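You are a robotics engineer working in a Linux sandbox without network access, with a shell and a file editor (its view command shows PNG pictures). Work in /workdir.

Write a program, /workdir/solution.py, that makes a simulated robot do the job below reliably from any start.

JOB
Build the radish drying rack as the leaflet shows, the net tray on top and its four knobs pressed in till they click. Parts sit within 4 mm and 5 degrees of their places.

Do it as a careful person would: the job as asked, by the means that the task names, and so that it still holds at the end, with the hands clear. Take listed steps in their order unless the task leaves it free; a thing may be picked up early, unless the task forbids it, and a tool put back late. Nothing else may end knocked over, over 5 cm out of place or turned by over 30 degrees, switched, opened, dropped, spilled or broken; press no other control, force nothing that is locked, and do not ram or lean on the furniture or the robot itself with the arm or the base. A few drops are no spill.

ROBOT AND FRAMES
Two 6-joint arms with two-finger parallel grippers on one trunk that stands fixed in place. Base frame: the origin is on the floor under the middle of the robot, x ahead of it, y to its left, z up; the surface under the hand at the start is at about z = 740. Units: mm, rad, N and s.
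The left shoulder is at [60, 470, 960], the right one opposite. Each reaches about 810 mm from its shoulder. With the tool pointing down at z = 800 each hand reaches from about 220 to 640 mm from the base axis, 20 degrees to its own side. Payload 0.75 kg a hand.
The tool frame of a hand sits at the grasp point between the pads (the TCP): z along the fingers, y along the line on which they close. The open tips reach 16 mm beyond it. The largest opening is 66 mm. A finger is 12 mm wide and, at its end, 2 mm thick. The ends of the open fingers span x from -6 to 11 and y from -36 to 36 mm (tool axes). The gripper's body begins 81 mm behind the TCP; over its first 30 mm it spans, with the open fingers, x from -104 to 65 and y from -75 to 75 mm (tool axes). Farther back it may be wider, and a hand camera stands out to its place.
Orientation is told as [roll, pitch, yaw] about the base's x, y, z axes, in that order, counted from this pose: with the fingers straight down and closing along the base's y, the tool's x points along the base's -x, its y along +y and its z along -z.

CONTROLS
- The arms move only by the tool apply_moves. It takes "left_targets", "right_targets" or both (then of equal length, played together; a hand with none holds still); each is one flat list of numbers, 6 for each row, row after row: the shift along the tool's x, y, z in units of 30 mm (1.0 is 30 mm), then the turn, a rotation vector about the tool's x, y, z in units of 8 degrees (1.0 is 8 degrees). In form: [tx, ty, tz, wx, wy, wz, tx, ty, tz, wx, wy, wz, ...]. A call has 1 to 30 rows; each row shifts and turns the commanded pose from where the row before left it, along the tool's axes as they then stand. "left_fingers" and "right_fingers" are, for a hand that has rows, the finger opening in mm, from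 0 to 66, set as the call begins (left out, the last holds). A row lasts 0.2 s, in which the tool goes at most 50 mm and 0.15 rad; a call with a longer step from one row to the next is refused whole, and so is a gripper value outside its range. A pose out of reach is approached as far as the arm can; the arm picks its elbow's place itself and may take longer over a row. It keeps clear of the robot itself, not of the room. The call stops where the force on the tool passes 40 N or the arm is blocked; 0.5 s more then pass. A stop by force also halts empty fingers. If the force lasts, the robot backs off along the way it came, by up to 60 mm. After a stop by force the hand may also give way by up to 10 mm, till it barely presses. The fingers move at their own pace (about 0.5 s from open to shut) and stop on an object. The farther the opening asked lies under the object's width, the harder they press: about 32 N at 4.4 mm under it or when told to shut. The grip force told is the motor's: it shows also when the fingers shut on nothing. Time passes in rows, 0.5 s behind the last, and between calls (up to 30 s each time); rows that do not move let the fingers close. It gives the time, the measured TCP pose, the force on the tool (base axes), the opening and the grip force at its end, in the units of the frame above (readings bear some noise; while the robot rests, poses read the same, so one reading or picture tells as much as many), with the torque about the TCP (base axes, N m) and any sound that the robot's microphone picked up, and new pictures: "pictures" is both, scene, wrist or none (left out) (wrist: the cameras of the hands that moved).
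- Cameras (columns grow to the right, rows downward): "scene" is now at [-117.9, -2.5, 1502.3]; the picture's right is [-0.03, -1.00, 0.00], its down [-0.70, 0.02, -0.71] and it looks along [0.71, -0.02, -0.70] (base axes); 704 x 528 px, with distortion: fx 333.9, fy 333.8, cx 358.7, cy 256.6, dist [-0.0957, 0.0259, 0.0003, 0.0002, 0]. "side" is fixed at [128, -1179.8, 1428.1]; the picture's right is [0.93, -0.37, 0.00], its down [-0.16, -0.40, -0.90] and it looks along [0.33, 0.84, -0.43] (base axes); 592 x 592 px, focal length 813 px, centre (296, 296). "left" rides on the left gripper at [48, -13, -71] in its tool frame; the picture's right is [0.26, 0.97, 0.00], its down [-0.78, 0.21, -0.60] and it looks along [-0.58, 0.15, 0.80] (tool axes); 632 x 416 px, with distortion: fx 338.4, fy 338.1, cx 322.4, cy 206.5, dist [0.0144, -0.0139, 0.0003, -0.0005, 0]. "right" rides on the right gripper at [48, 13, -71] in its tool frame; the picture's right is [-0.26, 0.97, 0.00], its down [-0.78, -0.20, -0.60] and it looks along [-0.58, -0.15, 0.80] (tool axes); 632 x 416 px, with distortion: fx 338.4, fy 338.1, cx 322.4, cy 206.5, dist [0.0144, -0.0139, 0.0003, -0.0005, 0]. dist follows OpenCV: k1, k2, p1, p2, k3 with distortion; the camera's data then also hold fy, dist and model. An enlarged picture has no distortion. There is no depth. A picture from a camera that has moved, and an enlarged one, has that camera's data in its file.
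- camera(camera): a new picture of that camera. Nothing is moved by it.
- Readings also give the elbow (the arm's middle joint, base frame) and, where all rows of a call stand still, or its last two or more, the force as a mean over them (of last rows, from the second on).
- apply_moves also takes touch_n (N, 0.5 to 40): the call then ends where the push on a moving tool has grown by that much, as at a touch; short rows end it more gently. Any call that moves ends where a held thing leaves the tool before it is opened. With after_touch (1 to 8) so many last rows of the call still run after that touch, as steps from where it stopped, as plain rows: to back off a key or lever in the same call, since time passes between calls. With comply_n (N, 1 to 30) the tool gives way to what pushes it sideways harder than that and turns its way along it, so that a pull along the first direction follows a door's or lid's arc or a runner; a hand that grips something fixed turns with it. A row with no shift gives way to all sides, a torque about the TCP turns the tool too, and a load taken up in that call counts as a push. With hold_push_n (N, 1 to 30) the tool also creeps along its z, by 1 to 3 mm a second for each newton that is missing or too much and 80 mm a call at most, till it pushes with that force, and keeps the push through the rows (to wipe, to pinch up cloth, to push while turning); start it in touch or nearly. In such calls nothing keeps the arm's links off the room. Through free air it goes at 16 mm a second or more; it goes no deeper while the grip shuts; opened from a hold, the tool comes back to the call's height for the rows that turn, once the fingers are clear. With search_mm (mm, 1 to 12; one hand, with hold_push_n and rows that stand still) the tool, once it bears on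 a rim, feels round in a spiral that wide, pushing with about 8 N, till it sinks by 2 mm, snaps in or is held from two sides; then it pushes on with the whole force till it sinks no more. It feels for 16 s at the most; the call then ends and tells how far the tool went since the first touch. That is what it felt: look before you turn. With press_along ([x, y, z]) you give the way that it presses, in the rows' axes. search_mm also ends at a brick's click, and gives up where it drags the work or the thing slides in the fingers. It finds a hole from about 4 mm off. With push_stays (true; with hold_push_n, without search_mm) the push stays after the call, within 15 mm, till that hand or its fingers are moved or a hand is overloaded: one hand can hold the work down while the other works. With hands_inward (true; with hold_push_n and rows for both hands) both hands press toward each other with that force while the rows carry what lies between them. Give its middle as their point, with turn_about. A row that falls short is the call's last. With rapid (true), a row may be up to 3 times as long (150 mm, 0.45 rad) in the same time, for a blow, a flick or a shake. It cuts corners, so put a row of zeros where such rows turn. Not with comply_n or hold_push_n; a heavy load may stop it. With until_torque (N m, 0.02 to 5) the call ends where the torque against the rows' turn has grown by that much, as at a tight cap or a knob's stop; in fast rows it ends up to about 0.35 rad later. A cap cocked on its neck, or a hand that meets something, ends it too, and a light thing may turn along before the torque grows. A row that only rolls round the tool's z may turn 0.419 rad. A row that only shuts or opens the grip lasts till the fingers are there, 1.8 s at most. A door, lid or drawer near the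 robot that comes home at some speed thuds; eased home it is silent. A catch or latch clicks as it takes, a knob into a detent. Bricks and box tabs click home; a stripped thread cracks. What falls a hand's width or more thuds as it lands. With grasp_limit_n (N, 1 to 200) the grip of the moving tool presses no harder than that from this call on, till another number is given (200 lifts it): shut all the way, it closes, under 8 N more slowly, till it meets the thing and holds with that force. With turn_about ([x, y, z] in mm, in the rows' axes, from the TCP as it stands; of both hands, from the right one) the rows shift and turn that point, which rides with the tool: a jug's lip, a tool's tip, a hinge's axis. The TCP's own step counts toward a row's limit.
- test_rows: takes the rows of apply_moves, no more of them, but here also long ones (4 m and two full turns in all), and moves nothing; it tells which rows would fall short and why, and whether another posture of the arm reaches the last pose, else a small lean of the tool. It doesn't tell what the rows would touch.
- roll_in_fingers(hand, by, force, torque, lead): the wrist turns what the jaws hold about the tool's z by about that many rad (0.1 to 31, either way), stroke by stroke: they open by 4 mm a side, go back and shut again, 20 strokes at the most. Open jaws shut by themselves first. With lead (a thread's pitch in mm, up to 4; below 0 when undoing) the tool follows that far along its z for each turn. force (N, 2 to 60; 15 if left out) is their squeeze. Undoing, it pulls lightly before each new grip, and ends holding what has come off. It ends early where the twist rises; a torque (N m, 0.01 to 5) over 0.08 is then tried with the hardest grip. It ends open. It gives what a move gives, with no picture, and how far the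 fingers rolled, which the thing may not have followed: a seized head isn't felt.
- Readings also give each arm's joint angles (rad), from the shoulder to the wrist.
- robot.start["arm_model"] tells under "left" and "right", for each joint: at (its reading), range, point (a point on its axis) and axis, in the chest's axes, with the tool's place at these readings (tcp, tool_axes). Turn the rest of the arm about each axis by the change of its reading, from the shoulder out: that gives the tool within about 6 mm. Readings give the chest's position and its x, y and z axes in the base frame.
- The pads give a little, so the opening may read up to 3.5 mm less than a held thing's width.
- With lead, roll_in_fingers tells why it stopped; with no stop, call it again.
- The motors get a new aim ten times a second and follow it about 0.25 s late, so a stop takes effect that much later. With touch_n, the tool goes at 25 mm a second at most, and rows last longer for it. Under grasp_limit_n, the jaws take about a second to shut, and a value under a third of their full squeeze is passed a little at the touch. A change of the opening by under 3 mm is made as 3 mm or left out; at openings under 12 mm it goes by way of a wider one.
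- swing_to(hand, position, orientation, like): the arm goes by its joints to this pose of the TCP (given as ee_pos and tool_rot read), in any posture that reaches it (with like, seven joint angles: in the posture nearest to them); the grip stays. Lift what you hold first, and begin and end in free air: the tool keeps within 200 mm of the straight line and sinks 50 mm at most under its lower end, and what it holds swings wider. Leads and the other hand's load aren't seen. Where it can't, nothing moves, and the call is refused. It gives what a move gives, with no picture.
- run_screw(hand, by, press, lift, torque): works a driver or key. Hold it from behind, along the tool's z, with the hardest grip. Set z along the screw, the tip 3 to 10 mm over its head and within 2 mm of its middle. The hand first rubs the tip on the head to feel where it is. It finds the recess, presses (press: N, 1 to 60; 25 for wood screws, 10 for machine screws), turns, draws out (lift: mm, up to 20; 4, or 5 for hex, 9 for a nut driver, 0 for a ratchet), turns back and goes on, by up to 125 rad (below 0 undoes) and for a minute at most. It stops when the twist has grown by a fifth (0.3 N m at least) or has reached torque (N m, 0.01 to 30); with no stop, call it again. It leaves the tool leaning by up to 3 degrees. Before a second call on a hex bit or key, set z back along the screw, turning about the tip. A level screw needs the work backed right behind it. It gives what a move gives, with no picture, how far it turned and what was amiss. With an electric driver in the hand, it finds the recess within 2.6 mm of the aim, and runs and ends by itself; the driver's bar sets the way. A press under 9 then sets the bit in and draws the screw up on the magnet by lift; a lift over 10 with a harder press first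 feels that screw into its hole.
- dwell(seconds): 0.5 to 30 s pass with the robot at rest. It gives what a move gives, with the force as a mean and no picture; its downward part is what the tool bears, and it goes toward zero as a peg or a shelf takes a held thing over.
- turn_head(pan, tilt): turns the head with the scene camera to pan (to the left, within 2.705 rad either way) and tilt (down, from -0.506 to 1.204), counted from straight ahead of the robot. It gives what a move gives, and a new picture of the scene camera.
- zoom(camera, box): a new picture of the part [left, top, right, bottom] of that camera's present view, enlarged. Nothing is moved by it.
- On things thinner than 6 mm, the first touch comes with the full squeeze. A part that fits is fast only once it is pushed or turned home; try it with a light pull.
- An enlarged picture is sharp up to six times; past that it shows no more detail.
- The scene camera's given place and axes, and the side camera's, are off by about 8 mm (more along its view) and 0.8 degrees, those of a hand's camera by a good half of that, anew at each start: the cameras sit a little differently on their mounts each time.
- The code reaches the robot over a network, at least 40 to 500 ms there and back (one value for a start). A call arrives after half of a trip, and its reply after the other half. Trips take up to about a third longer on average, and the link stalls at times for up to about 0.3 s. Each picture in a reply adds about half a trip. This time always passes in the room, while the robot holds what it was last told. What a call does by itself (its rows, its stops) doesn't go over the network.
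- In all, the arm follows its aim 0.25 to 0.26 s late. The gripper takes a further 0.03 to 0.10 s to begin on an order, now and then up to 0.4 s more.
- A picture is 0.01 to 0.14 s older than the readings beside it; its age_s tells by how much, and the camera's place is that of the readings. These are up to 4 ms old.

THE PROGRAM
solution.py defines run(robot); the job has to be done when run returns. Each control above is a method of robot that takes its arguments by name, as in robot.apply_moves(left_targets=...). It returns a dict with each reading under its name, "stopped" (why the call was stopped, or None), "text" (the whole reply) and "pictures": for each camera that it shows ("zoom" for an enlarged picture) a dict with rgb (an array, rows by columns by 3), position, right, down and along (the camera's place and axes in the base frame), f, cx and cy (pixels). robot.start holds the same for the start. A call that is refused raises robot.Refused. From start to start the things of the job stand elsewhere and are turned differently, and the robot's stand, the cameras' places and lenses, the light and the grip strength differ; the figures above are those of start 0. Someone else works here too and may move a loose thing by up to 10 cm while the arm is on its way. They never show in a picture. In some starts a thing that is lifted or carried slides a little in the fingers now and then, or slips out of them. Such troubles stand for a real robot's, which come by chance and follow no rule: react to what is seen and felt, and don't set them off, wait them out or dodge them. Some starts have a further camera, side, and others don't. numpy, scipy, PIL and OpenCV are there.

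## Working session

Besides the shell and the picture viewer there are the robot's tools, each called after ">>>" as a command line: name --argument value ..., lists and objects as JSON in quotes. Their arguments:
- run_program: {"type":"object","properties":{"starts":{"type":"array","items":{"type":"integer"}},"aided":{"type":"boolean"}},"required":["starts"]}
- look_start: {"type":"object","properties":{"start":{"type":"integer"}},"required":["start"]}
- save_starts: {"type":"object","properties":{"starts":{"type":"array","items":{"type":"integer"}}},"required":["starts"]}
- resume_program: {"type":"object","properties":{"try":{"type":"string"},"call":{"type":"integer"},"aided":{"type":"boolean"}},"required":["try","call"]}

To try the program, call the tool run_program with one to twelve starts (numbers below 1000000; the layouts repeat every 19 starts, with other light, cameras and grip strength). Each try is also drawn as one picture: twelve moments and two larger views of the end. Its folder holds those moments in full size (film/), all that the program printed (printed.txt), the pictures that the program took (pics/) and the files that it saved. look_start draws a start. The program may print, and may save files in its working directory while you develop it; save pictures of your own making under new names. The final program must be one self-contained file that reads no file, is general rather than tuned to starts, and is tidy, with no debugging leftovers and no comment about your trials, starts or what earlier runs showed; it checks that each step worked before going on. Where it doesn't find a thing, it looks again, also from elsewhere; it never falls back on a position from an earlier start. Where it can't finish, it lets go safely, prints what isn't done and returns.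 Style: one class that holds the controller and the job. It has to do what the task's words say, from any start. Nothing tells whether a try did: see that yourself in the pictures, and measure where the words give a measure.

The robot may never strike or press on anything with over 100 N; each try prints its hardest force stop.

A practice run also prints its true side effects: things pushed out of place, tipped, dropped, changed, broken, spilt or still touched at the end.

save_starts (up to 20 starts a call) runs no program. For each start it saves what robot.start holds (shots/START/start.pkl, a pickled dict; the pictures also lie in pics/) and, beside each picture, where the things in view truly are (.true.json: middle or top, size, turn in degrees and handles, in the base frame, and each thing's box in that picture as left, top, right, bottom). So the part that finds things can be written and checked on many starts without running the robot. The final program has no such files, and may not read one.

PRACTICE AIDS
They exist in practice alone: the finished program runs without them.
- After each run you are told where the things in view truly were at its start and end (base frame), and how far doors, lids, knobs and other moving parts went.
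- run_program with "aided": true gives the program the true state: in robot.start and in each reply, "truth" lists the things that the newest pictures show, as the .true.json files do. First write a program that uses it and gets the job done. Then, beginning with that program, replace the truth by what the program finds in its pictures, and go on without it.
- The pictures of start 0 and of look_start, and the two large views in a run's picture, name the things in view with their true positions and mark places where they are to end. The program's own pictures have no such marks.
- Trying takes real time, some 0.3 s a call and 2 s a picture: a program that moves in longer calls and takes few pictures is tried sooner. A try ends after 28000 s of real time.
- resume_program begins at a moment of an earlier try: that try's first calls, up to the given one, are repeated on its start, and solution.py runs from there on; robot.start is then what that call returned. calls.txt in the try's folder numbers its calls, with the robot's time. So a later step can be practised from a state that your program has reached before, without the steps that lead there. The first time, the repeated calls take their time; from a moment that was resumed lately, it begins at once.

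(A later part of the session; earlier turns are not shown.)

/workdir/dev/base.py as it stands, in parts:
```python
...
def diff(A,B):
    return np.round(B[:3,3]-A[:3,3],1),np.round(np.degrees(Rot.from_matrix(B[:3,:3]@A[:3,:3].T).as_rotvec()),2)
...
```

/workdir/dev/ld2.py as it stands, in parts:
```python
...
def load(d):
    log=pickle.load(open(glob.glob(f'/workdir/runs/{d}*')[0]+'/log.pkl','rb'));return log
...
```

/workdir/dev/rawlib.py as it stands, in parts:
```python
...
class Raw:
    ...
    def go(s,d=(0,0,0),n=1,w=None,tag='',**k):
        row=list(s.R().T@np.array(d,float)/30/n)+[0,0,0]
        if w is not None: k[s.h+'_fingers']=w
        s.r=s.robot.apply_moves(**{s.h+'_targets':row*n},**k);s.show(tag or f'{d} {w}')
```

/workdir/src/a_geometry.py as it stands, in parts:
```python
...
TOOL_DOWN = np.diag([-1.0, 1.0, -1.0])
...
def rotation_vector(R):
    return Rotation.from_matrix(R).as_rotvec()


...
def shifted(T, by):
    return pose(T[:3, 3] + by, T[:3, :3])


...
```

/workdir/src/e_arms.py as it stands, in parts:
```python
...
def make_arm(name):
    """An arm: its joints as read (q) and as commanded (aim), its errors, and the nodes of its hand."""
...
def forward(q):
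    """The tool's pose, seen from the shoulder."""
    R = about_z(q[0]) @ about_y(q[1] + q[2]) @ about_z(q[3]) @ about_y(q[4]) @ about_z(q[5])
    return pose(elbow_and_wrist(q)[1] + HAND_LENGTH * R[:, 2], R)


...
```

```bash
cd /workdir && cat dev/x2.py dev/rawlib.py dev/replay.py dev/sub.py; ls runs/033_start57; grep -n "" runs/033_start57/dbg.txt | sed -n 1,80p | cut -c1-220
```

```text
def moment(q):
    e,w=elbow_and_wrist(np.r_[0,q[1:]]);T=forward(np.r_[0,q[1:]])
    return 9.81e-3*(0.8*0.66*e[0]+0.79*(e[0]+0.33*(w[0]-e[0]))+0.32*(e[0]+0.82*(w[0]-e[0]))+1.12*w[0]+ (0.41*45+0.115*95+0.42*115+0.17*160)*T[0,2]),T[0,3]
def run(robot):
    np.set_printoptions(precision=3,suppress=True,linewidth=200)
    b=RackBuilder(robot);a=b.arms[0]
    def go(q,tag,n=1):
        try: r=b.send(a,joint_line(a.aim,q,20)+[q]*n)
        except RuntimeError as e: print(e);return
        print(tag,'q1 %.3f lag %.3f'%(a.q[1],a.q[1]-a.aim[1]),'q2 lag %.3f'%(a.q[2]-a.aim[2]),'M %.2f reach %.0f'%moment(a.q),'F',a.force,'T',r['left_torque'])
    for reach in (380,460,500,530,560,590):
        T=pose((reach*np.cos(0.1),reach*np.sin(0.1),-40),leaning(0.1,0))
        q=backward(T);print('reach',reach,q)
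        go(q-(0,0.06,0,0,0,0),'above');go(q,'down ')
        for d in (0.03,0.06,0.09): go(q-(0,d,0,0,0,0),'up %.2f'%d)
import numpy as np,cv2
from scipy.spatial.transform import Rotation
class Raw:
    def __init__(s,robot,h): s.robot=robot;s.h=h;s.r=robot.start;s.show('start')
    def show(s,tag):
        r,h=s.r,s.h;print(tag,r[h+'_ee_pos'],np.degrees(r[h+'_tool_rot']).round(1),'F',r[h+'_ft_force'],'w',r[h+'_gripper_width'],r[h+'_gripper_force'],r.get('heard') or '')
    def R(s): return Rotation.from_euler('xyz',s.r[s.h+'_tool_rot']).as_matrix()@np.diag([-1,1,-1])
    def go(s,d=(0,0,0),n=1,w=None,tag='',**k):
        row=list(s.R().T@np.array(d,float)/30/n)+[0,0,0]
        if w is not None: k[s.h+'_fingers']=w
        s.r=s.robot.apply_moves(**{s.h+'_targets':row*n},**k);s.show(tag or f'{d} {w}')
# replays a try offline up to a call, with the try's own code; gives the builder and the module's globals
import glob,pickle,os,sys,cv2,numpy as np,types,tempfile
class Stop(BaseException): pass
def decode(r):
    r=dict(r);r['pictures']={k:dict(p,rgb=cv2.imdecode(p['rgb'],1) if p['rgb'].ndim<3 else p['rgb']) for k,p in r.get('pictures',{}).items()};return r
def state(d,N):
    D=glob.glob(f'/workdir/runs/{d}*')[0];f=f'{D}/state_{N}.pkl'
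    if os.path.exists(f): return pickle.load(open(f,'rb'))
    log=pickle.load(open(D+'/log.pkl','rb'));cwd=os.getcwd();os.chdir(tempfile.mkdtemp())
    G={'__name__':'x'};exec(open(D+'/solution.py').read(),G)
    class Fake:
        start=log[0][2];Refused=KeyError;n=0
        def __getattr__(s,name):
            def g(**k):
                Fake.n+=1
                if Fake.n>N: raise Stop
                assert log[Fake.n][0]==name,(Fake.n,name,log[Fake.n][0])
                return decode(log[Fake.n][2])
            return g
    b=G['RackBuilder'](Fake())
    try: b.work()
    except Stop: pass
    os.chdir(cwd);st={k:v for k,v in b.__dict__.items() if k!='robot'};pickle.dump(st,open(f,'wb'));return st
def collect(d,method='look'):
    """States (and arguments) just before each call of a method, with the number of calls made by then."""
    D=glob.glob(f'/workdir/runs/{d}*')[0];f=f'{D}/states_{method}.pkl'
    if os.path.exists(f): return pickle.load(open(f,'rb'))
    log=pickle.load(open(D+'/log.pkl','rb'));cwd=os.getcwd();os.chdir(tempfile.mkdtemp())
    G={'__name__':'x'};exec(open(D+'/solution.py').read(),G);out=[]
    class Fake:
        start=log[0][2];Refused=KeyError;n=0
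        def __getattr__(s,name):
            def g(**k):
                Fake.n+=1
                if Fake.n>=len(log) or log[Fake.n][0]!=name: raise Stop
                return decode(log[Fake.n][2])
            return g
    B=G['RackBuilder'];orig=getattr(B,method)
    def hook(s,*a,**k):
        out.append((Fake.n,pickle.dumps(({k:v for k,v in s.__dict__.items() if k not in('robot','head_picture')},a))));return orig(s,*a,**k)
    setattr(B,method,hook)
    try: B(Fake()).work()
    except Stop: pass
    os.chdir(cwd);pickle.dump(out,open(f,'wb'));return out
if __name__=='__main__':
    for d in sys.argv[1:]: print(d,len(collect(d)))
def sub(f,a,b):
    f='/workdir/'+f;s=open(f).read();assert s.count(a)==1,(f,a,s.count(a));open(f,'w').write(s.replace(a,b))
calls.txt
dbg.txt
film
film.png
fit_0050_knob.jpg
fit_0060_hold.jpg
fit_0062_hold.jpg
fit_0078_knob.jpg
fit_0082_knob.jpg
fit_0093_hold.jpg
fit_0096_hold.jpg
fit_0116_knob.jpg
fit_0120_drip_tray.jpg
fit_0139_post.jpg
fit_0149_hold.jpg
fit_0151_drip_tray.jpg
fit_0167_drip_tray.jpg
fit_0172_post.jpg
fit_0179_post.jpg
fit_0189_hold.jpg
fit_0191_drip_tray.jpg
fit_0202_drip_tray.jpg
fit_0207_post.jpg
fit_0209_post.jpg
fit_0219_hold.jpg
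fit_0221_drip_tray.jpg
fit_0228_drip_tray.jpg
fit_0233_post.jpg
fit_0236_post.jpg
fit_0244_hold.jpg
fit_0246_drip_tray.jpg
fit_0259_drip_tray.jpg
fit_0264_post.jpg
fit_0266_post.jpg
fit_0276_hold.jpg
fit_0278_drip_tray.jpg
fit_0290_drip_tray.jpg
fit_0295_post.jpg
fit_0303_slatted_tray.jpg
fit_0311_hold.jpg
fit_0314_drip_tray.jpg
fit_0314_drip_tray1.jpg
fit_0321_drip_tray.jpg
fit_0321_drip_tray1.jpg
fit_0332_drip_tray.jpg
fit_0332_drip_tray1.jpg
fit_0337_slatted_tray.jpg
log.pkl
pics
printed.txt
solution.py
1:[10 12s] survey {} net tray 453,-367,0; slatted tray 481,506,0; drip tray 561,78,0; board 510,-127,0; board 550,326,-0; knob 303,-174,12; knob 380,64,12; knob 367,152,12; knob 382,9,12 built 1
2:[26 71s] calibrated left 7 res 0.5 0.7 0.6 0.1 0.2 0.1 err -0.2 0.0 0.4 -0.8 -1.5 -0.7 | -13.4 -1.5 1.2 -0.1 -0.1 -0.0
3:[43 126s] calibrated right 7 res 0.8 0.5 0.5 0.1 0.1 0.1 err 0.5 -0.3 0.1 -2.2 -1.5 -1.8 | -19.7 -4.5 0.2 -0.2 0.2 0.1
4:[48 132s] survey {} net tray 453,-367,0; slatted tray 481,506,0; drip tray 561,78,0; board 510,-127,0; board 550,326,0; knob 303,-174,12; knob 380,64,12; knob 367,152,12; knob 382,9,12 built 1
5:[48 132s] MOVE knob 367.0 152.0 751.7 -> 290.0 140.0 751.6 left cost 0.9 tilt-in-hand 90
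6:[50 151s]   look l knob rel -1.8 0.9 0.0 moved -1.6 0.8 0.0 a=0.94/83 all=0.94/83 
7:[50 151s]     square n=0 off -0.4 0.5 0.4
8:[55 156s]     settle z=18.4 n=3 off 0.4 -0.3 0.7 F -0.6 1.6 -0.5
9:[56 157s]   grip 22.6
10:[59 160s]     lift n=3 0.0 0.2 23.8 F 1.3 -2.4 -1.6
11:[60 161s]   look l   hold -0.6 -0.5 -0.7 0.1 0.3 0.3 a=0.76/116
12:[62 166s]   look l   hold 0.0 -0.1 -0.1 0.0 0.0 -0.1 a=0.78/117
13:[63 168s]     square n=1 off 0.1 -0.1 0.2
14:[65 169s]     settle z=26.6 n=1 off -0.5 0.4 -0.3 F 0.0 0.0 1.1
15:[68 172s]     settle z=20.6 n=3 off -0.6 0.4 -0.3 F 0.1 0.0 1.0
16:[69 173s]     settle z=16.6 n=1 off -0.6 0.4 0.1 F 0.2 0.4 0.8
17:[72 175s]     settle z=14.1 n=3 off 0.4 -1.0 0.9 F -2.6 2.9 1.2
18:[75 178s]     settle z=11.6 n=3 off 0.5 -1.3 1.3 F -0.1 0.9 0.0
19:[75 178s]   lower True -1.4 1.2 -0.5 0.2 -0.5 -0.3
20:[78 181s]   look l knob rel 0.1 -8.0 -0.0 moved -0.2 -7.0 0.0 a=0.92/85 all=0.92/85 
21:[78 181s] MOVE knob 382.4 9.2 751.6 -> 290.0 -80.0 751.6 right cost 1.4 tilt-in-hand 115
22:[82 198s]   look r knob rel -3.0 -2.0 0.2 moved -2.4 -1.6 -0.0 a=0.96/112 all=0.96/112 
23:[83 200s]     square n=1 off 0.4 -0.3 0.3
24:[88 204s]     settle z=20.7 n=3 off 0.3 0.1 0.8 F 1.6 1.9 -1.6
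25:[89 206s]   grip 22.6
26:[92 209s]     lift n=3 -1.3 -0.2 23.7 F 3.4 2.6 -2.0
27:[93 210s]   look r   hold 1.3 -0.7 -0.0 0.1 0.3 0.0 a=0.80/143
28:[96 219s]   look r   hold 0.2 0.1 -0.5 0.1 -0.3 0.1 a=0.86/146
29:[97 220s]     square n=1 off 0.2 -0.4 -0.0
30:[101 224s]     settle z=26.6 n=3 off 0.3 0.1 1.3 F 0.1 -0.6 -0.5
31:[104 226s]     settle z=20.6 n=3 off -1.3 0.5 -0.6 F -0.7 1.1 1.8
32:[106 228s]     settle z=16.6 n=2 off 0.4 -0.1 0.2 F -2.2 -2.8 1.2
33:[107 229s]     settle z=14.1 n=1 off 0.5 0.1 0.5 F -2.9 -3.6 1.5
34:[110 231s]     settle z=11.6 n=3 off 0.6 0.4 0.9 F -1.7 -3.8 4.9
35:[113 234s]     settle z=9.1 n=3 off 1.0 3.7 1.1 F 1.1 1.6 10.0
36:[113 234s]   lower True 1.4 -3.6 -1.0 -0.3 0.2 -0.8
37:[116 237s]   look r knob rel 0.4 4.0 -0.2 moved 1.2 4.0 0.0 a=0.99/112 all=0.99/112 
38:[116 237s] BASE 561.0 77.8 740.0 -15
39:[120 259s]   look l drip tray rel -1.6 0.7 -1.0 moved -0.9 0.2 0.0 a=0.83/156 all=0.83/156 
40:[120 259s]     square n=0 off -0.2 0.3 0.5
41:[125 264s]     settle z=29.1 n=3 off -0.8 -0.2 0.3 F -0.8 0.8 -0.9
42:[126 265s]   grip 7.8
43:[130 276s]     settle z=29.4 n=2 off 1.1 0.4 1.7 F -3.7 2.1 -1.9
44:[132 279s]   site 500.0 85.0 740.0 75 got 504.4 84.6 740.0 -103
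45:[137 286s] survey {} net tray 453,-367,0; slatted tray 481,506,0; drip tray 507,85,0; board 510,-127,0; board 550,326,0; knob 303,-174,12; knob 291,131,12; knob 291,-73,12; knob 380,64,12 built 1
46:[137 286s] MOVE post 527.0 320.9 756.0 -> 597.4 177.1 772.0 left cost 0.9 tilt-in-hand 18
47:[139 301s]   look l post rel -0.5 0.0 0.2 moved -0.5 0.1 0.0 a=0.92/77 all=0.79/211 
48:[139 301s]     square n=0 off -0.4 0.2 0.9
49:[144 306s]     settle z=60.4 n=3 off -0.1 0.3 -0.1 F -1.3 0.7 -1.0
50:[145 307s]   grip 17.6
51:[148 311s]     lift n=3 0.1 0.2 24.8 F 1.2 -1.0 -2.5
52:[149 312s]   look l   hold -0.3 0.4 -0.9 -0.0 0.2 0.0 a=0.82/119
53:[151 317s]   look l drip tray rel -0.5 -0.2 -0.1 moved -0.6 -0.2 0.0 a=0.91/156 all=0.91/156  hold 0.1 -0.0 -0.1 -0.0 -0.1 0.0 a=0.85/129
54:[151 317s]     square n=0 off -0.2 -0.2 0.1
55:[156 322s]     settle z=35.0 n=4 off -0.1 -0.5 -0.7 F -2.3 0.4 0.6
56:[159 324s]     settle z=29.0 n=3 off 0.7 0.9 -0.3 F 2.0 -0.6 1.7
57:[160 325s]     settle z=26.0 n=1 off -0.3 -0.0 -0.3 F -0.4 0.9 0.8
58:[163 327s]     settle z=23.0 n=3 off 0.0 0.1 -0.7 F -6.4 1.6 -0.3
59:[166 330s]     settle z=20.5 n=3 off -0.0 0.1 -0.3 F -4.1 2.5 1.5
60:[167 331s]   look l drip tray rel 0.1 0.4 -0.7 moved 0.5 0.1 0.0 a=0.93/144 all=0.93/144  hold -0.0 -0.1 -0.2 -0.3 0.2 0.1 a=0.65/124
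61:[169 333s]     settle z=19.4 n=2 off -0.2 0.2 0.4 F -5.8 3.8 5.9
62:[169 333s]   lower True -0.0 -0.1 -0.2 1.2 0.7 -0.0
63:[172 337s]   look l post rel 5.0 11.9 0.2 moved 4.3 11.0 0.0 a=0.01/85 all=0.61/230 
64:[172 337s] !!! the post is not where it was < look<look<leave<leave<move<move<fill_corner
65:[177 344s] survey {} net tray 453,-367,0; slatted tray 481,506,0; drip tray 514,94,0; board 550,326,0; board 510,-127,0; knob 303,-174,12; knob 291,131,12; knob 291,-73,12; knob 380,64,12; post 517,149,17 built 1
66:[177 344s] MOVE post 573.6 330.9 756.0 -> 602.5 188.5 772.0 left cost 1.1 tilt-in-hand 18
67:[179 361s]   look l post rel -0.9 -0.2 0.1 moved -0.8 -0.1 -0.0 a=0.99/77 all=0.81/216 
68:[179 361s]     square n=0 off -0.1 -0.2 0.3
69:[184 366s]     settle z=60.4 n=3 off -0.2 -0.7 0.2 F -1.2 1.4 -0.9
70:[185 367s]   grip 17.6
71:[188 370s]     lift n=3 -0.5 -0.3 24.2 F 3.5 -1.1 -1.6
72:[189 371s]   look l   hold -0.2 -0.1 -1.0 -0.8 0.4 0.2 a=0.80/116
73:[191 375s]   look l drip tray rel -1.0 1.2 -0.3 moved -0.5 0.8 0.0 a=0.89/142 all=0.89/142  hold -0.0 0.0 -0.0 0.0 -0.1 -0.0 a=0.82/125
74:[191 375s]     square n=0 off -0.1 0.1 0.2
75:[193 378s]     settle z=35.0 n=1 off 0.0 0.7 -0.8 F 0.9 0.2 0.8
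76:[195 379s]     settle z=29.0 n=2 off 0.4 -0.2 0.5 F 0.0 -1.2 0.9
77:[196 380s]     settle z=26.0 n=1 off -0.3 0.2 -0.4 F 2.3 -1.5 0.5
78:[199 382s]     settle z=23.0 n=3 off -0.3 0.2 0.4 F 0.7 -0.4 1.3
79:[201 384s]     settle z=20.5 n=2 off 0.3 -0.1 0.2 F -6.3 3.5 2.6
80:[202 385s]   look l drip tray rel 0.3 -0.2 -0.1 moved 0.1 -0.2 -0.0 a=0.90/146 all=0.90/146  hold -0.0 0.1 -0.2 0.3 -0.2 -0.1 a=0.64/113
```

```bash
cd /workdir && cat > my/c1.py <<'E'
import sys,pickle,glob,numpy as np
np.set_printoptions(precision=2,suppress=True,linewidth=200)
D=glob.glob(f'/workdir/runs/{sys.argv[1]}*')[0];log=pickle.load(open(D+'/log.pkl','rb'))
for n in range(int(sys.argv[2]),int(sys.argv[3])+1):
    name,k,r=log[n];h='left' if 'left_targets' in k else 'right'
    if name!='apply_moves': print(n,name);continue
    t=np.array(k[h+'_targets']).reshape(-1,6)
    print(n,h[0],len(t),'d',(t[:,:3].sum(0)*30),'f',k.get(h+'_fingers'),'| t',r['t'],'pos',r[h+'_ee_pos'],np.degrees(r[h+'_tool_rot']).round(1),'F',r[h+'_ft_force'],'T',r[h+'_torque'],'w',r[h+'_gripper_width'],r.get('heard') or '',r['stopped'] or '')
E
python my/c1.py 033_start57 156 172; sed -n 168,176p runs/033_start57/calls.txt | cut -c1-200
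```

```text
156 l 1 d [ 0.02 -0.74 -0.41] f None | t 321.7 pos [609.6, 182.7, 828.1] [  1.5 -15.2 -29.7] F [-2.3, 0.4, 0.6] T [-0.06, -0.04, 0.01] w 17.6  
157 l 1 d [2.1  1.38 7.49] f None | t 322.5 pos [610.3, 182.2, 825.6] [  1.5 -15.4 -29.7] F [0.1, -0.3, 2.3] T [0.01, 0.13, -0.02] w 17.6  
158 l 1 d [1.32 0.46 2.03] f None | t 323.3 pos [611.0, 183.7, 823.8] [  1.5 -15.6 -29.6] F [-0.2, 0.2, 5.9] T [0.08, 0.2, 0.03] w 17.6  
159 l 1 d [-0.51 -2.41 -0.29] f None | t 324.1 pos [610.3, 183.7, 822.5] [  1.6 -15.5 -29.6] F [2.0, -0.6, 1.7] T [0.01, 0.05, 0.04] w 17.6  
160 l 1 d [-0.05 -1.16  1.58] f None | t 325.0 pos [609.9, 183.7, 819.5] [  1.6 -15.2 -29.5] F [-0.4, 0.9, 0.8] T [0.06, 0.07, 0.03] w 17.6  
161 l 1 d [0.49 0.06 2.71] f None | t 325.8 pos [609.5, 184.0, 815.5] [  1.6 -15.  -29.5] F [-2.0, 1.3, 0.6] T [0.07, 0.07, -0.03] w 17.6  
162 l 1 d [-2.88  0.49 -2.37] f None | t 326.6 pos [610.2, 183.6, 815.4] [  1.6 -14.8 -29.5] F [-4.8, 4.3, -0.7] T [0.0, -0.07, 0.02] w 17.6  
163 l 1 d [-1.08 -0.02 -1.4 ] f None | t 327.4 pos [610.5, 183.3, 816.2] [  1.6 -14.8 -29.5] F [-6.4, 1.6, -0.3] T [-0.04, -0.05, -0.01] w 17.6  
164 l 1 d [ 0.02 -0.25  1.81] f None | t 328.2 pos [610.9, 183.0, 815.7] [  1.6 -14.8 -29.5] F [-5.5, 3.2, 1.1] T [0.01, -0.01, 0.05] w 17.6  
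165 l 1 d [0.2  0.44 0.91] f None | t 329.1 pos [611.0, 182.9, 815.4] [  1.6 -14.8 -29.6] F [-4.9, 3.0, 1.0] T [0.01, 0.03, 0.03] w 17.6  
166 l 1 d [ 0.09 -0.22  0.61] f None | t 329.9 pos [611.0, 182.9, 815.0] [  1.6 -14.7 -29.6] F [-4.1, 2.5, 1.5] T [0.05, 0.03, -0.01] w 17.6  
167 l 1 d [0. 0. 0.] f None | t 330.7 pos [611.1, 182.9, 815.0] [  1.6 -14.7 -29.6] F [-4.6, 3.5, 2.7] T [0.06, 0.07, -0.01] w 17.6  
168 l 1 d [0.22 0.31 1.63] f None | t 331.8 pos [611.2, 182.8, 815.0] [  1.6 -14.8 -29.6] F [-5.1, 3.5, 2.9] T [0.1, 0.13, 0.0] w 17.6  
169 l 1 d [ 0.29 -0.77  1.58] f None | t 332.6 pos [611.6, 182.3, 814.9] [  1.6 -14.9 -29.6] F [-5.8, 3.8, 5.9] T [0.08, 0.13, 0.0] w 17.6  
170 l 2 d [0. 0. 0.] f 37.612324749066886 | t 334.8 pos [611.6, 182.7, 815.0] [  1.7 -14.8 -29.7] F [1.8, -2.1, -0.8] T [-0.05, 0.01, -0.02] w 37.4  
171 l 5 d [ -4.7    0.9  -62.98] f None | t 336.4 pos [600.6, 185.2, 857.3] [  1.7 -13.7 -29.7] F [6.1, -2.8, -0.7] T [-0.07, -0.04, -0.01] w 37.4  
172 l 1 d [0. 0. 0.] f None | t 337.2 pos [600.4, 185.3, 857.3] [  1.7 -13.7 -29.7] F [6.0, -2.7, -1.5] T [-0.03, -0.08, 0.01] w 37.4  
168 331.8 s apply_moves
169 332.6 s apply_moves
170 334.8 s apply_moves
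171 336.4 s apply_moves
172 337.2 s apply_moves
173 343.3 s apply_moves
174 344.4 s turn_head
175 344.6 s zoom
176 344.8 s zoom
```

View /workdir/runs/033_start57/fit_0167_drip_tray.jpg

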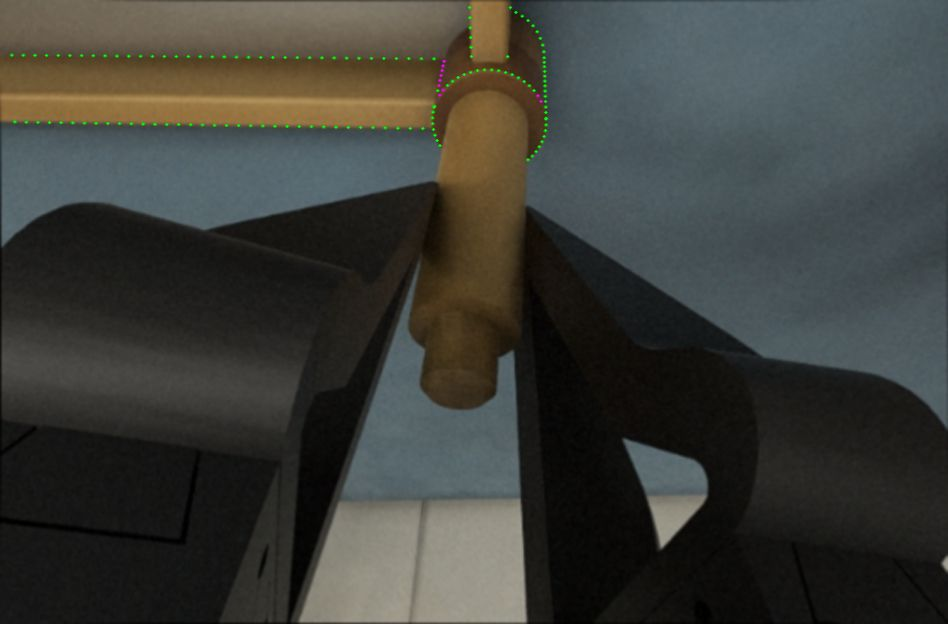

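View /workdir/runs/033_start57/fit_0172_post.jpg

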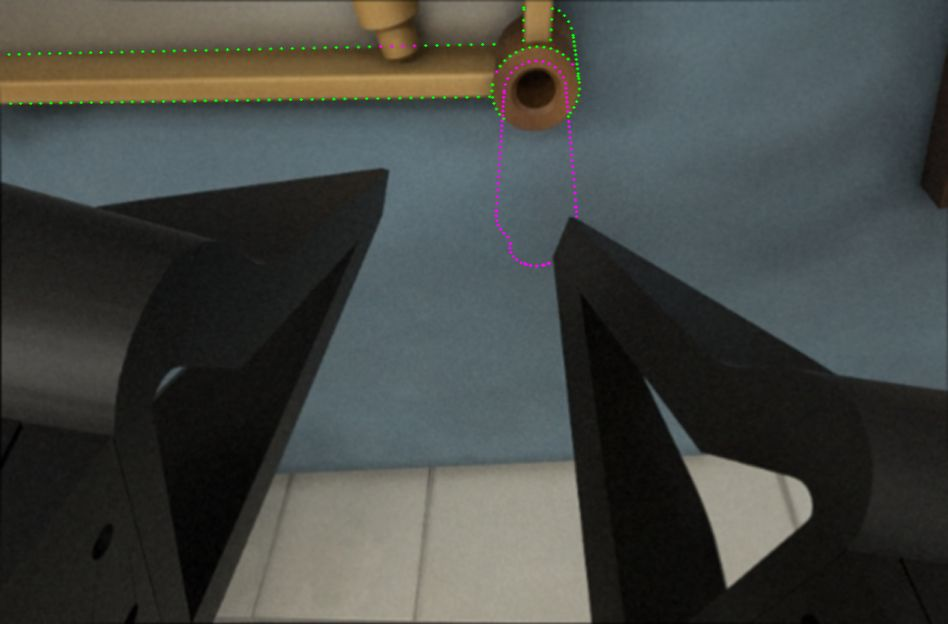

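```bash
cd /workdir && python - <<'E'
import pickle,numpy as np
log=pickle.load(open('runs/033_start57/log.pkl','rb'))
for n in range(160,173): print(n,log[n][2]['left_joint angles'],log[n][2]['left_ee_pos'],log[n][2]['left_gripper_force'])
print(log[170][2]['text'])
E
cat > dev/e1.py <<'E'
def run(robot):
    r=Raw(robot,'left')
    r.go(n=2,w=37.6,pictures='wrist')
    r.go((0,0,30),n=3,pictures='wrist')
E
cat dev/rawlib.py dev/e1.py > solution.py
```

```text
160 [0.487, 0.939, 0.0, 0.89, -0.023, 1.045, -0.017] [609.9, 183.7, 819.5] 31.8
161 [0.487, 0.946, 0.0, 0.89, -0.024, 1.044, -0.016] [609.5, 184.0, 815.5] 32.3
162 [0.487, 0.953, 0.0, 0.876, -0.024, 1.054, -0.016] [610.2, 183.6, 815.4] 31.9
163 [0.487, 0.955, 0.0, 0.869, -0.024, 1.059, -0.016] [610.5, 183.3, 816.2] 31.9
164 [0.487, 0.958, 0.0, 0.866, -0.024, 1.059, -0.016] [610.9, 183.0, 815.7] 32.3
165 [0.487, 0.958, 0.0, 0.866, -0.024, 1.059, -0.016] [611.0, 182.9, 815.4] 31.9
166 [0.487, 0.96, 0.0, 0.866, -0.024, 1.059, -0.016] [611.0, 182.9, 815.0] 31.6
167 [0.487, 0.96, 0.0, 0.864, -0.024, 1.059, -0.016] [611.1, 182.9, 815.0] 32.5
168 [0.487, 0.96, 0.0, 0.864, -0.024, 1.059, -0.016] [611.2, 182.8, 815.0] 32.2
169 [0.487, 0.962, 0.0, 0.864, -0.024, 1.058, -0.016] [611.6, 182.3, 814.9] 32.5
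170 [0.487, 0.962, 0.0, 0.862, -0.026, 1.059, -0.017] [611.6, 182.7, 815.0] 0.4
171 [0.492, 0.876, 0.0, 0.878, -0.026, 1.148, -0.016] [600.6, 185.2, 857.3] 0.0
172 [0.492, 0.876, 0.0, 0.878, -0.026, 1.148, -0.016] [600.4, 185.3, 857.3] 0.1
t: 334.8
left_ee_pos: [611.6, 182.7, 815.0]
left_tool_rot: [0.03, -0.258, -0.518]
left_ft_force: [1.8, -2.1, -0.8]
left_mean force: [2.47, -1.4, -0.05]
left_torque: [-0.05, 0.01, -0.02]
left_gripper_width: 37.4
left_gripper_force: 0.4
left_joint angles: [0.487, 0.962, 0.0, 0.862, -0.026, 1.059, -0.017]
left_elbow: [307.0, 339.1, 1083.0]
right_ee_pos: [345.3, -620.7, 1068.3]
right_tool_rot: [0.066, 0.008, -0.583]
right_ft_force: [0.4, 0.0, 0.0]
right_mean force: [-0.07, 0.0, -0.09]
right_torque: [0.0, 0.0, 0.0]
right_gripper_width: 36.3
right_gripper_force: 0.1
right_joint angles: [-0.527, -0.119, 0.0, 1.681, 0.066, 1.585, 0.058]
right_elbow: [80.0, -481.9, 1265.1]
left joints allow a turn about the tool's z of: [2.967, -2.967]
chest position: [-0.0, -0.1, 960.1]
chest axes: [[1.0, 0.0, 0.0], [0.0, 1.0, 0.0], [0.0, 0.0, 1.0]]
head pan, tilt: [0.0, 0.85]
```

>>> resume_program --try "033_start57" --call 169

```text
start 57: the program ran to its end; ended at 336 s after 2 calls; force stops 0; side effects: none; picture: runs/034_start57/film.png
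truly, at the start (base frame, mm): drip tray middle [574.0, 85.0, 756.0], turned -15.0 degrees; slatted tray middle [491.0, 512.0, 756.0], turned 179.0 degrees; net tray middle [468.0, -360.0, 756.0], turned 138.0 degrees; bamboo post middle [538.0, 327.0, 785.0], turned -77.0 degrees; bamboo post middle [500.0, -123.0, 785.0], turned -81.0 degrees; bamboo post middle [585.0, 338.0, 785.0], turned -77.0 degrees; bamboo post middle [548.0, -116.0, 785.0], turned -81.0 degrees; bamboo post middle [632.0, 348.0, 785.0], turned -77.0 degrees; bamboo post middle [595.0, -109.0, 785.0], turned -81.0 degrees; bamboo post middle [679.0, 359.0, 785.0], turned -77.0 degrees; bamboo post middle [643.0, -102.0, 785.0], turned -81.0 degrees; corner knob middle [377.0, 154.0, 752.0], turned 60.0 degrees; corner knob middle [396.0, 19.0, 752.0], turned -104.0 degrees; corner knob middle [388.0, 69.0, 752.0], turned -1.0 degrees; corner knob middle [313.0, -167.0, 752.0], turned -12.0 degrees; peg board middle [561.0, 332.0, 748.0], turned -77.0 degrees
truly, at the end (base frame, mm): drip tray middle [527.0, 101.0, 756.0], turned -101.0 degrees; slatted tray middle [491.0, 512.0, 756.0], turned 179.0 degrees; net tray middle [468.0, -360.0, 756.0], turned 138.0 degrees; bamboo post middle [560.0, 156.0, 758.0], turned 89.0 degrees; bamboo post middle [500.0, -123.0, 785.0], turned -81.0 degrees; bamboo post middle [585.0, 338.0, 785.0], turned -77.0 degrees; bamboo post middle [548.0, -116.0, 785.0], turned -81.0 degrees; bamboo post middle [631.0, 348.0, 785.0], turned -77.0 degrees; bamboo post middle [595.0, -109.0, 785.0], turned -81.0 degrees; bamboo post middle [678.0, 359.0, 785.0], turned -77.0 degrees; bamboo post middle [643.0, -102.0, 785.0], turned -81.0 degrees; corner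 knob middle [299.0, 136.0, 752.0], turned -90.0 degrees; corner knob middle [300.0, -68.0, 752.0], turned 90.0 degrees; corner knob middle [388.0, 69.0, 752.0], turned -1.0 degrees; corner knob middle [313.0, -167.0, 752.0], turned -12.0 degrees; peg board middle [561.0, 332.0, 748.0], turned -77.0 degrees
start [611.5, 182.4, 814.9] [  1.6 -14.9 -29.6] F [-5.7, 3.5, 4.7] w 17.6 31.9 
(0, 0, 0) 37.6 [611.5, 182.8, 815.0] [  1.7 -14.9 -29.7] F [1.5, -0.9, 0.4] w 37.4 0.1 
(0, 0, 30) None [607.6, 181.4, 824.7] [  1.7 -13.2 -29.7] F [-0.6, 1.0, -1.0] w 37.4 0.0
```

```bash
cd /workdir && cat dev/lib.py; python - <<'E'
import sys;sys.path.insert(0,'dev')
from lib import *
import pickle
np.set_printoptions(precision=3,suppress=True,linewidth=200)
log=pickle.load(open('runs/033_start65/log.pkl','rb'))
for h in ('left','right'):
    a=make_arm(h);Q=[];E=[]
    for n,k,r in log:
        if h+'_ee_pos' not in r: continue
        q=np.delete(r[h+'_joint angles'],2)*a.signs;Q.append(q)
        T=shifted(forward(q),a.shoulder);R=Rotation.from_euler('xyz',r[h+'_tool_rot']).as_matrix()@TOOL_DOWN
        E.append(np.r_[T[:3,3]-r[h+'_ee_pos'],np.degrees(rotation_vector(T[:3,:3]@R.T))])
    Q=np.array(Q);E=np.array(E);print(h,E.mean(0),E.std(0),np.abs(E).max(0))
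    for j in range(6):
        d=np.abs(np.diff(Q[:,j]));d=np.round(d[d<0.0105]*1000).astype(int);print(j,np.bincount(d))
E
```

```text
import glob,time,pickle,json,sys
import os
for _p in sorted(glob.glob(os.environ.get('SRC','/workdir/src')+'/*.py')): exec(compile(open(_p).read(),_p,'exec'))
np.set_printoptions(precision=2,suppress=True,linewidth=170)
def draw(view,groups,scale=2):
    im=cv2.resize(view.rgb.clip(0,255).astype(np.uint8),None,fx=scale,fy=scale,interpolation=cv2.INTER_CUBIC)
    for g in groups:
        if g.view is not view: continue
        ok=(g.weight>0)&(np.abs(edge_gaps(g))<1.3) if hasattr(g,'weight') else np.ones(len(g.points),bool)
        for p,o in zip(edge_pixels(g),ok):
            cv2.circle(im,tuple(int(x) for x in np.round(((p+.5)*scale-.5)*16)),14 if scale<3 else 24,(0,255,0) if o else (255,0,255),-1,cv2.LINE_AA,4)
    return im
def mont(ims,n,path,scale=1):
    h=max(i.shape[0] for i in ims);w=max(i.shape[1] for i in ims)
    ims=[np.pad(i,((0,h-i.shape[0]),(0,w-i.shape[1]),(0,0))) for i in ims]
    while len(ims)%n: ims.append(ims[0]*0)
    m=np.vstack([np.hstack(ims[i:i+n]) for i in range(0,len(ims),n)])
    if scale!=1: m=cv2.resize(m,None,fx=scale,fy=scale,interpolation=cv2.INTER_AREA if scale<1 else cv2.INTER_CUBIC)
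    cv2.imwrite(path,m[...,::-1])
def truth_things(T):
    out=[];seen=set()
    for t in T:
        c=np.array(t['centre']);a=np.radians(t['yaw']);n=t['name']
        if (n,tuple(c)) in seen: continue
        seen.add((n,tuple(c)))
        if 'tray' in n: out.append(part(n,pose(c-[0,0,16],about_z(a))))
        elif 'knob' in n:
            R=about_z(a+np.pi)@about_y(np.pi/2);out.append(part('knob',pose(c-4.5*R[:,2],R)))
    P=np.array(sorted({tuple(t['centre']) for t in T if 'post' in t['name']}));dy=[o for o in out if o.kind=='drip tray'][0].T[1,3]
    for side in (P[P[:,1]>dy],P[P[:,1]<dy]):
        if len(side)<4: continue
        d=unit(side[-1]-side[0]);c=side.mean(0)-48*d
        b=part('board',pose([c[0],c[1],740],about_z(bearing(d))));out.append(b)
        for k in range(2,6): out.append(part('post',pose(HOLES[k]),b))
    return out
def shot(s):
    r=pickle.load(open(f'/workdir/shots/{s}/start.pkl','rb'));T=[]
    for f in sorted(glob.glob(f'/workdir/shots/{s}/pics/*.true.json')):
        t=json.load(open(f));T+=t if isinstance(t,list) else t['things']
    return r,truth_things(T)
left [-0.065  0.022 -0.077 -0.017  0.025 -0.052] [0.253 0.246 0.307 0.067 0.06  0.054] [0.778 0.804 0.934 0.184 0.184 0.186]
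0 [512   9  35   8   7   4   2   1   2   1]
1 [405  16  61  13   8  11   6  15   6   3   2]
2 [409  19  44   9  14   4   5   7   5   4   4]
3 [508  11  30  12   3   5   2   7   0   1]
4 [398  14  35  17  10  11   4  13   2   3   2]
5 [452  15  38  14  17  14   2   7   2   5   1]
right [-0.001  0.045 -0.138  0.007  0.014  0.046] [0.26  0.302 0.348 0.07  0.061 0.057] [0.88  0.964 1.191 0.206 0.214 0.228]
0 [500   8  42   7   7   6   1   1   1   2   1]
1 [437  16  40   8  14  13   2  13   1   4   1]
2 [355  24  46  12  17  19   7  14   2  12   4]
3 [475   5  36  13  13   8   2   5   4   3]
4 [390  11  31  13   9  13   3  16   4   7   5]
5 [455   9  39   7  12  13   1   9   1   5   1]
```

```bash
cd /workdir && cat > dev/e1.py <<'E'
def run(robot):
    r=Raw(robot,'left')
    r.go(n=2,w=0,grasp_limit_n=10,tag='lim10')
    r.go(n=2,w=0,grasp_limit_n=4,tag='lim4',pictures='wrist')
    r.go(n=2,w=0,grasp_limit_n=1,tag='lim1',pictures='wrist')
    r.go(n=2,w=37.6,pictures='wrist')
E
cat dev/rawlib.py dev/e1.py > solution.py
```

```text
(no output)
```

>>> resume_program --try "033_start57" --call 169

```text
start 57: the program ran to its end; ended at 338 s after 4 calls; force stops 0; side effects: none; picture: runs/035_start57/film.png
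truly, at the start (base frame, mm): drip tray middle [574.0, 85.0, 756.0], turned -15.0 degrees; slatted tray middle [491.0, 512.0, 756.0], turned 179.0 degrees; net tray middle [468.0, -360.0, 756.0], turned 138.0 degrees; bamboo post middle [538.0, 327.0, 785.0], turned -77.0 degrees; bamboo post middle [500.0, -123.0, 785.0], turned -81.0 degrees; bamboo post middle [585.0, 338.0, 785.0], turned -77.0 degrees; bamboo post middle [548.0, -116.0, 785.0], turned -81.0 degrees; bamboo post middle [632.0, 348.0, 785.0], turned -77.0 degrees; bamboo post middle [595.0, -109.0, 785.0], turned -81.0 degrees; bamboo post middle [679.0, 359.0, 785.0], turned -77.0 degrees; bamboo post middle [643.0, -102.0, 785.0], turned -81.0 degrees; corner knob middle [377.0, 154.0, 752.0], turned 60.0 degrees; corner knob middle [396.0, 19.0, 752.0], turned -104.0 degrees; corner knob middle [388.0, 69.0, 752.0], turned -1.0 degrees; corner knob middle [313.0, -167.0, 752.0], turned -12.0 degrees; peg board middle [561.0, 332.0, 748.0], turned -77.0 degrees
truly, at the end (base frame, mm): drip tray middle [522.0, 96.0, 756.0], turned -99.0 degrees; slatted tray middle [491.0, 512.0, 756.0], turned 179.0 degrees; net tray middle [468.0, -360.0, 756.0], turned 138.0 degrees; bamboo post middle [606.0, 194.0, 801.0], turned -98.0 degrees; bamboo post middle [500.0, -123.0, 785.0], turned -81.0 degrees; bamboo post middle [585.0, 338.0, 785.0], turned -77.0 degrees; bamboo post middle [548.0, -116.0, 785.0], turned -81.0 degrees; bamboo post middle [631.0, 348.0, 785.0], turned -77.0 degrees; bamboo post middle [595.0, -109.0, 785.0], turned -81.0 degrees; bamboo post middle [678.0, 359.0, 785.0], turned -77.0 degrees; bamboo post middle [643.0, -102.0, 785.0], turned -81.0 degrees; corner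 knob middle [299.0, 136.0, 752.0], turned -90.0 degrees; corner knob middle [300.0, -68.0, 752.0], turned 90.0 degrees; corner knob middle [388.0, 69.0, 752.0], turned -1.0 degrees; corner knob middle [313.0, -167.0, 752.0], turned -12.0 degrees; peg board middle [561.0, 332.0, 748.0], turned -77.0 degrees
start [611.5, 182.4, 814.9] [  1.6 -14.9 -29.6] F [-5.7, 3.5, 4.7] w 17.6 31.9 
lim10 [611.7, 182.3, 814.9] [  1.6 -15.  -29.4] F [-5.8, 3.7, 4.9] w 17.9 11.4 
lim4 [611.8, 182.3, 814.4] [  1.6 -15.  -29.3] F [-5.0, 2.8, 3.7] w 18.3 4.6 
lim1 [611.8, 182.3, 813.8] [  1.7 -14.9 -29.4] F [-5.2, 2.4, 2.8] w 18.7 3.8 
(0, 0, 0) 37.6 [612.0, 181.9, 813.7] [  1.6 -15.1 -29.5] F [1.6, -0.9, 0.5] w 37.4 0.0
```

```bash
cd /workdir && for d in runs/02[4-9]* runs/03[0-3]*; do [ -f $d/dbg.txt ] && { echo $d; grep -B3 "NOT SEATED\|post is not where\|knob is not where" $d/dbg.txt | grep "lower\|NOT\|!!!" | cut -c1-120; }; done; sed -n 1,12p runs/026_start38/calls.txt
```

```text
runs/024_start38
runs/025_start1
runs/026_start38
runs/026_start46
runs/026_start49
runs/033_start57
[169 333s]   lower True -0.0 -0.1 -0.2 1.2 0.7 -0.0
[172 337s] !!! the post is not where it was < look<look<leave<leave<move<move<fill_corner
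runs/033_start65
1 4.2 s apply_moves
2 10.5 s apply_moves
3 11.6 s turn_head
4 11.8 s zoom
5 11.9 s zoom
6 12.1 s zoom
7 15.2 s turn_head
8 15.3 s zoom
9 15.4 s zoom
10 15.6 s zoom
11 25.3 s apply_moves
12 26.1 s apply_moves
```

```bash
cd /workdir && for d in runs/02[4-9]* runs/03[0-2]*; do echo "$d: $(head -c 300 $d/printed.txt | tr '\n' ' ' | cut -c1-260)"; done; for d in runs/026*; do echo $d; grep "lower \|left \|!!!\|thud" $d/dbg.txt | grep -v MOVE | cut -c1-110 | head -24; done
```

```text
runs/024_start38: Not done: lower posts, slatted tray, upper posts, net tray, knobs (the knob cannot be set down as it is held). 101 calls 224s cpu 60 | 79:the knob cannot be set down as it is held | 84:the knob cannot be set down as it is held | 88:the knob cannot be set down 
runs/025_start1: 
runs/026_start38: Not done: lower posts, slatted tray, upper posts, net tray, knobs (the slatted tray does not sit in the left hand as it should). 402 calls 711s cpu 99 | 145:the drip tray is not where it was | 363:the slatted tray does not sit in the left hand as it should | 3
runs/026_start46: Not done: slatted tray, upper posts, net tray, knobs (the slatted tray does not sit in the left hand as it should). 287 calls 555s cpu 83 | 62:the left arm stopped: stopped in row 8 (left hand): the arm was blocked; the commanded pose is now the measured one |
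runs/026_start49: Not done: upper posts, net tray, knobs (the post does not sit in the left hand as it should). 487 calls 905s cpu 102 | 337:the post does not sit in the left hand as it should | 357:the post does not sit in the left hand as it should | 382:the post does not sit
runs/027_start38: start [477.0, -45.7, 815.9] [  2.7 -15.6  40.3] F [0.9, -0.8, -0.5] w 17.4 33.0  (0, 0, 0) 38 [476.1, -45.9, 815.9] [  2.7 -15.3  40.2] F [0.4, 0.8, -0.7] w 38.4 0.1 thud (0, 0, 0) None [476.1, -45.7, 816.2] [  2.7 -15.3  40.2] F [0.7, -0.7, -0.6] w 38.4 0.1  
runs/028_start38: start [477.0, -45.7, 815.9] [  2.7 -15.6  40.3] F [0.9, -0.8, -0.5] w 17.4 33.0  (0, 0, -1.5) None [476.9, -45.7, 816.0] [  2.7 -15.5  40.3] F [1.6, 1.4, 0.0] w 17.4 32.9  (0, 0, -1.5) None [476.8, -45.7, 815.9] [  2.7 -15.5  40.3] F [1.8, 0.5, 0.1] w 17.4 32.
runs/029_start38: start [477.0, -45.7, 815.9] [  2.7 -15.6  40.3] F [0.9, -0.8, -0.5] w 17.4 33.0  limit 12 [476.5, -45.9, 816.0] [  2.7 -15.4  40.2] F [0.2, 0.3, -1.4] w 18.0 14.0  limit 6 [476.3, -46.0, 816.2] [  2.6 -15.2  40.3] F [1.8, 1.7, -1.3] w 18.3 7.3  limit 3 [476.5,
runs/030_start38: start [477.0, -45.7, 815.9] [  2.7 -15.6  40.3] F [0.9, -0.8, -0.5] w 17.4 33.0  (3, 2.5, 0) None [477.6, -44.7, 819.7] [  2.6 -15.4  40.3] F [-4.3, -4.5, -0.6] w 17.4 32.7     open [478.5, -43.5, 821.6] [  2.7 -15.6  40.3] F [-3.4, -3.7, 0.2] w 38.4 0.1 thud,
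runs/031_start38: start [477.0, -45.7, 815.9] [  2.7 -15.6  40.3] F [0.9, -0.8, -0.5] w 17.4 33.0  (0, 0, -2) None [476.9, -45.7, 815.9] [  2.7 -15.5  40.3] F [1.6, 1.4, 0.0] w 17.4 32.9  (0, 0, -2) None [476.8, -45.5, 816.0] [  2.7 -15.6  40.3] F [1.4, 0.2, 0.1] w 17.4 32.9  (
runs/032_start46: reach 380 [0.1   0.165 1.841 0.    1.136 0.   ] above q1 0.105 lag 0.000 q2 lag -0.008 M 7.01 reach 380 F [ 3.3 -0.4 -5.2] T [-0.37, 0.04, 0.03] down  q1 0.138 lag -0.027 q2 lag -0.001 M 7.17 reach 378 F [-1.4 -0.5 -3.6] T [-0.36, -0.05, 0.0] up 0.03 q1 0.136 
runs/026_start38
[26 72s] calibrated left 6 res 0.2 0.3 0.5 0.1 0.1 0.1 err 0.9 -0.1 0.4 -0.5 -1.2 -0.5 | -23.9 6.5 0.3 -0.4 -0
[77 178s]   lower True -2.2 0.4 -0.8 0.1 0.5 1.0
[103 214s]   lower True -5.6 1.3 -1.8 0.3 1.1 0.7
[138 265s]   lower True -0.8 -1.6 -0.7 0.1 -0.1 -0.5
[145 288s] !!! the drip tray is not where it was < look<look<take<move<move<set_base<advance
[185 349s]   lower True -0.2 1.8 2.8 1.8 -0.1 0.4
[217 396s]   lower True -3.5 0.6 -0.6 -0.3 0.5 0.7
[250 436s]   lower True 0.5 0.0 0.9 -0.1 -0.5 -0.2
[253 441s]   left OK 110.1 -68.1 32.5 tilt 0.6
[283 474s]   lower True 0.1 -0.0 0.8 0.2 -0.3 0.2
[286 478s]   left OK 110.0 67.8 32.2 tilt 0.7
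[317 518s]   lower True 0.3 -0.6 -0.3 -0.6 0.5 0.4
[318 520s] HEARD thud
[320 522s] HEARD thud
[320 522s]   left OK -109.9 -67.6 32.1 tilt 0.3
[346 552s]   lower True 0.4 0.6 0.7 0.0 0.6 0.2
[349 556s]   left OK -109.6 68.4 31.9 tilt 0.9
[363 587s] !!! the slatted tray does not sit in the left hand as it should < check_hold<check_hold<look<look<l
[370 610s] !!! the slatted tray does not sit in the left hand as it should < check_hold<check_hold<look<look<l
[377 632s] !!! the slatted tray does not sit in the left hand as it should < check_hold<check_hold<look<look<l
[384 654s] !!! the slatted tray does not sit in the left hand as it should < check_hold<check_hold<look<look<l
[391 677s] !!! the slatted tray does not sit in the left hand as it should < check_hold<check_hold<look<look<l
[398 700s] !!! the slatted tray does not sit in the left hand as it should < check_hold<check_hold<look<look<l
runs/026_start46
[26 74s] calibrated left 6 res 0.4 1.0 0.3 0.1 0.1 0.1 err -0.8 0.2 -0.3 3.4 -0.9 -0.5 | -11.4 -3.4 0.9 0.2 0.
[62 171s] !!! the left arm stopped: stopped in row 8 (left hand): the arm was blocked; the commanded pose is n
[87 215s]   lower True 1.7 0.5 4.7 0.7 -0.8 -0.8
[125 270s]   lower True 0.3 -0.1 -0.1 -0.2 -0.5 -0.3
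[128 275s]   left OK -109.8 68.3 31.8 tilt 0.2
[152 302s]   lower True -0.0 0.1 0.0 -0.3 -0.0 -0.4
[155 306s]   left OK -110.0 -68.1 32.0 tilt 0.4
[182 346s]   lower True 0.0 0.1 0.4 0.6 -1.1 0.1
[185 351s]   left OK 109.9 68.1 32.0 tilt 0.2
[211 380s]   lower True -0.3 -0.1 -0.0 0.2 -0.7 0.1
[214 384s]   left OK 110.0 -67.9 32.3 tilt 0.1
[229 415s] !!! the slatted tray does not sit in the left hand as it should < check_hold<check_hold<look<look<l
[236 437s] !!! the slatted tray does not sit in the left hand as it should < check_hold<check_hold<look<look<l
[243 459s] !!! the slatted tray does not sit in the left hand as it should < check_hold<check_hold<look<look<l
[250 480s] !!! the slatted tray does not sit in the left hand as it should < check_hold<check_hold<look<look<l
[257 502s] !!! the slatted tray does not sit in the left hand as it should < check_hold<check_hold<look<look<l
[264 525s] !!! the slatted tray does not sit in the left hand as it should < check_hold<check_hold<look<look<l
[282 546s]   lower True 2.6 -0.5 6.7 -0.0 -0.4 0.1
runs/026_start49
[26 80s] calibrated left 5 res 0.3 0.3 0.6 0.1 0.2 0.1 err -1.5 0.0 -0.7 4.2 0.7 -2.2 | 3.0 -4.5 -0.2 0.1 0.4 
[80 204s]   lower True 0.3 2.0 -2.1 0.3 1.0 1.2
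[117 260s]   lower True -1.3 1.2 1.0 0.9 1.2 -0.5
[155 326s]   lower True 0.8 0.5 0.3 -0.8 0.1 0.4
[158 331s]   left OK -110.2 68.2 31.9 tilt 0.5
[192 384s]   lower True 0.7 -0.5 0.3 1.2 0.1 -0.2
[195 388s]   left OK -110.0 -68.0 32.1 tilt 0.3
[224 434s]   lower True 0.4 0.0 -0.1 -0.1 -0.1 -0.6
[227 439s]   left OK 110.3 68.2 31.9 tilt 0.4
[248 466s]   lower True -0.2 -0.1 0.1 0.1 0.4 0.3
[251 472s]   left OK 110.3 -68.0 32.0 tilt 0.7
[300 552s]   lower True 1.0 -0.9 -0.1 0.3 -0.3 -0.1
[303 557s]   left OK 0.1 -0.1 90.0 tilt 0.5
[337 619s] !!! the post does not sit in the left hand as it should < check_hold<check_hold<look<look<lower<low
[357 664s] !!! the post does not sit in the left hand as it should < check_hold<check_hold<look<look<lower<low
[382 714s] !!! the post does not sit in the left hand as it should < check_hold<check_hold<look<look<lower<low
[408 765s] !!! the post does not sit in the left hand as it should < check_hold<check_hold<look<look<lower<low
[428 810s] !!! the post does not sit in the left hand as it should < check_hold<check_hold<look<look<lower<low
[458 864s] !!! the post does not sit in the left hand as it should < check_hold<check_hold<look<look<lower<low
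[481 893s]   lower True 0.4 -1.2 -0.8 0.3 0.3 -1.0
```

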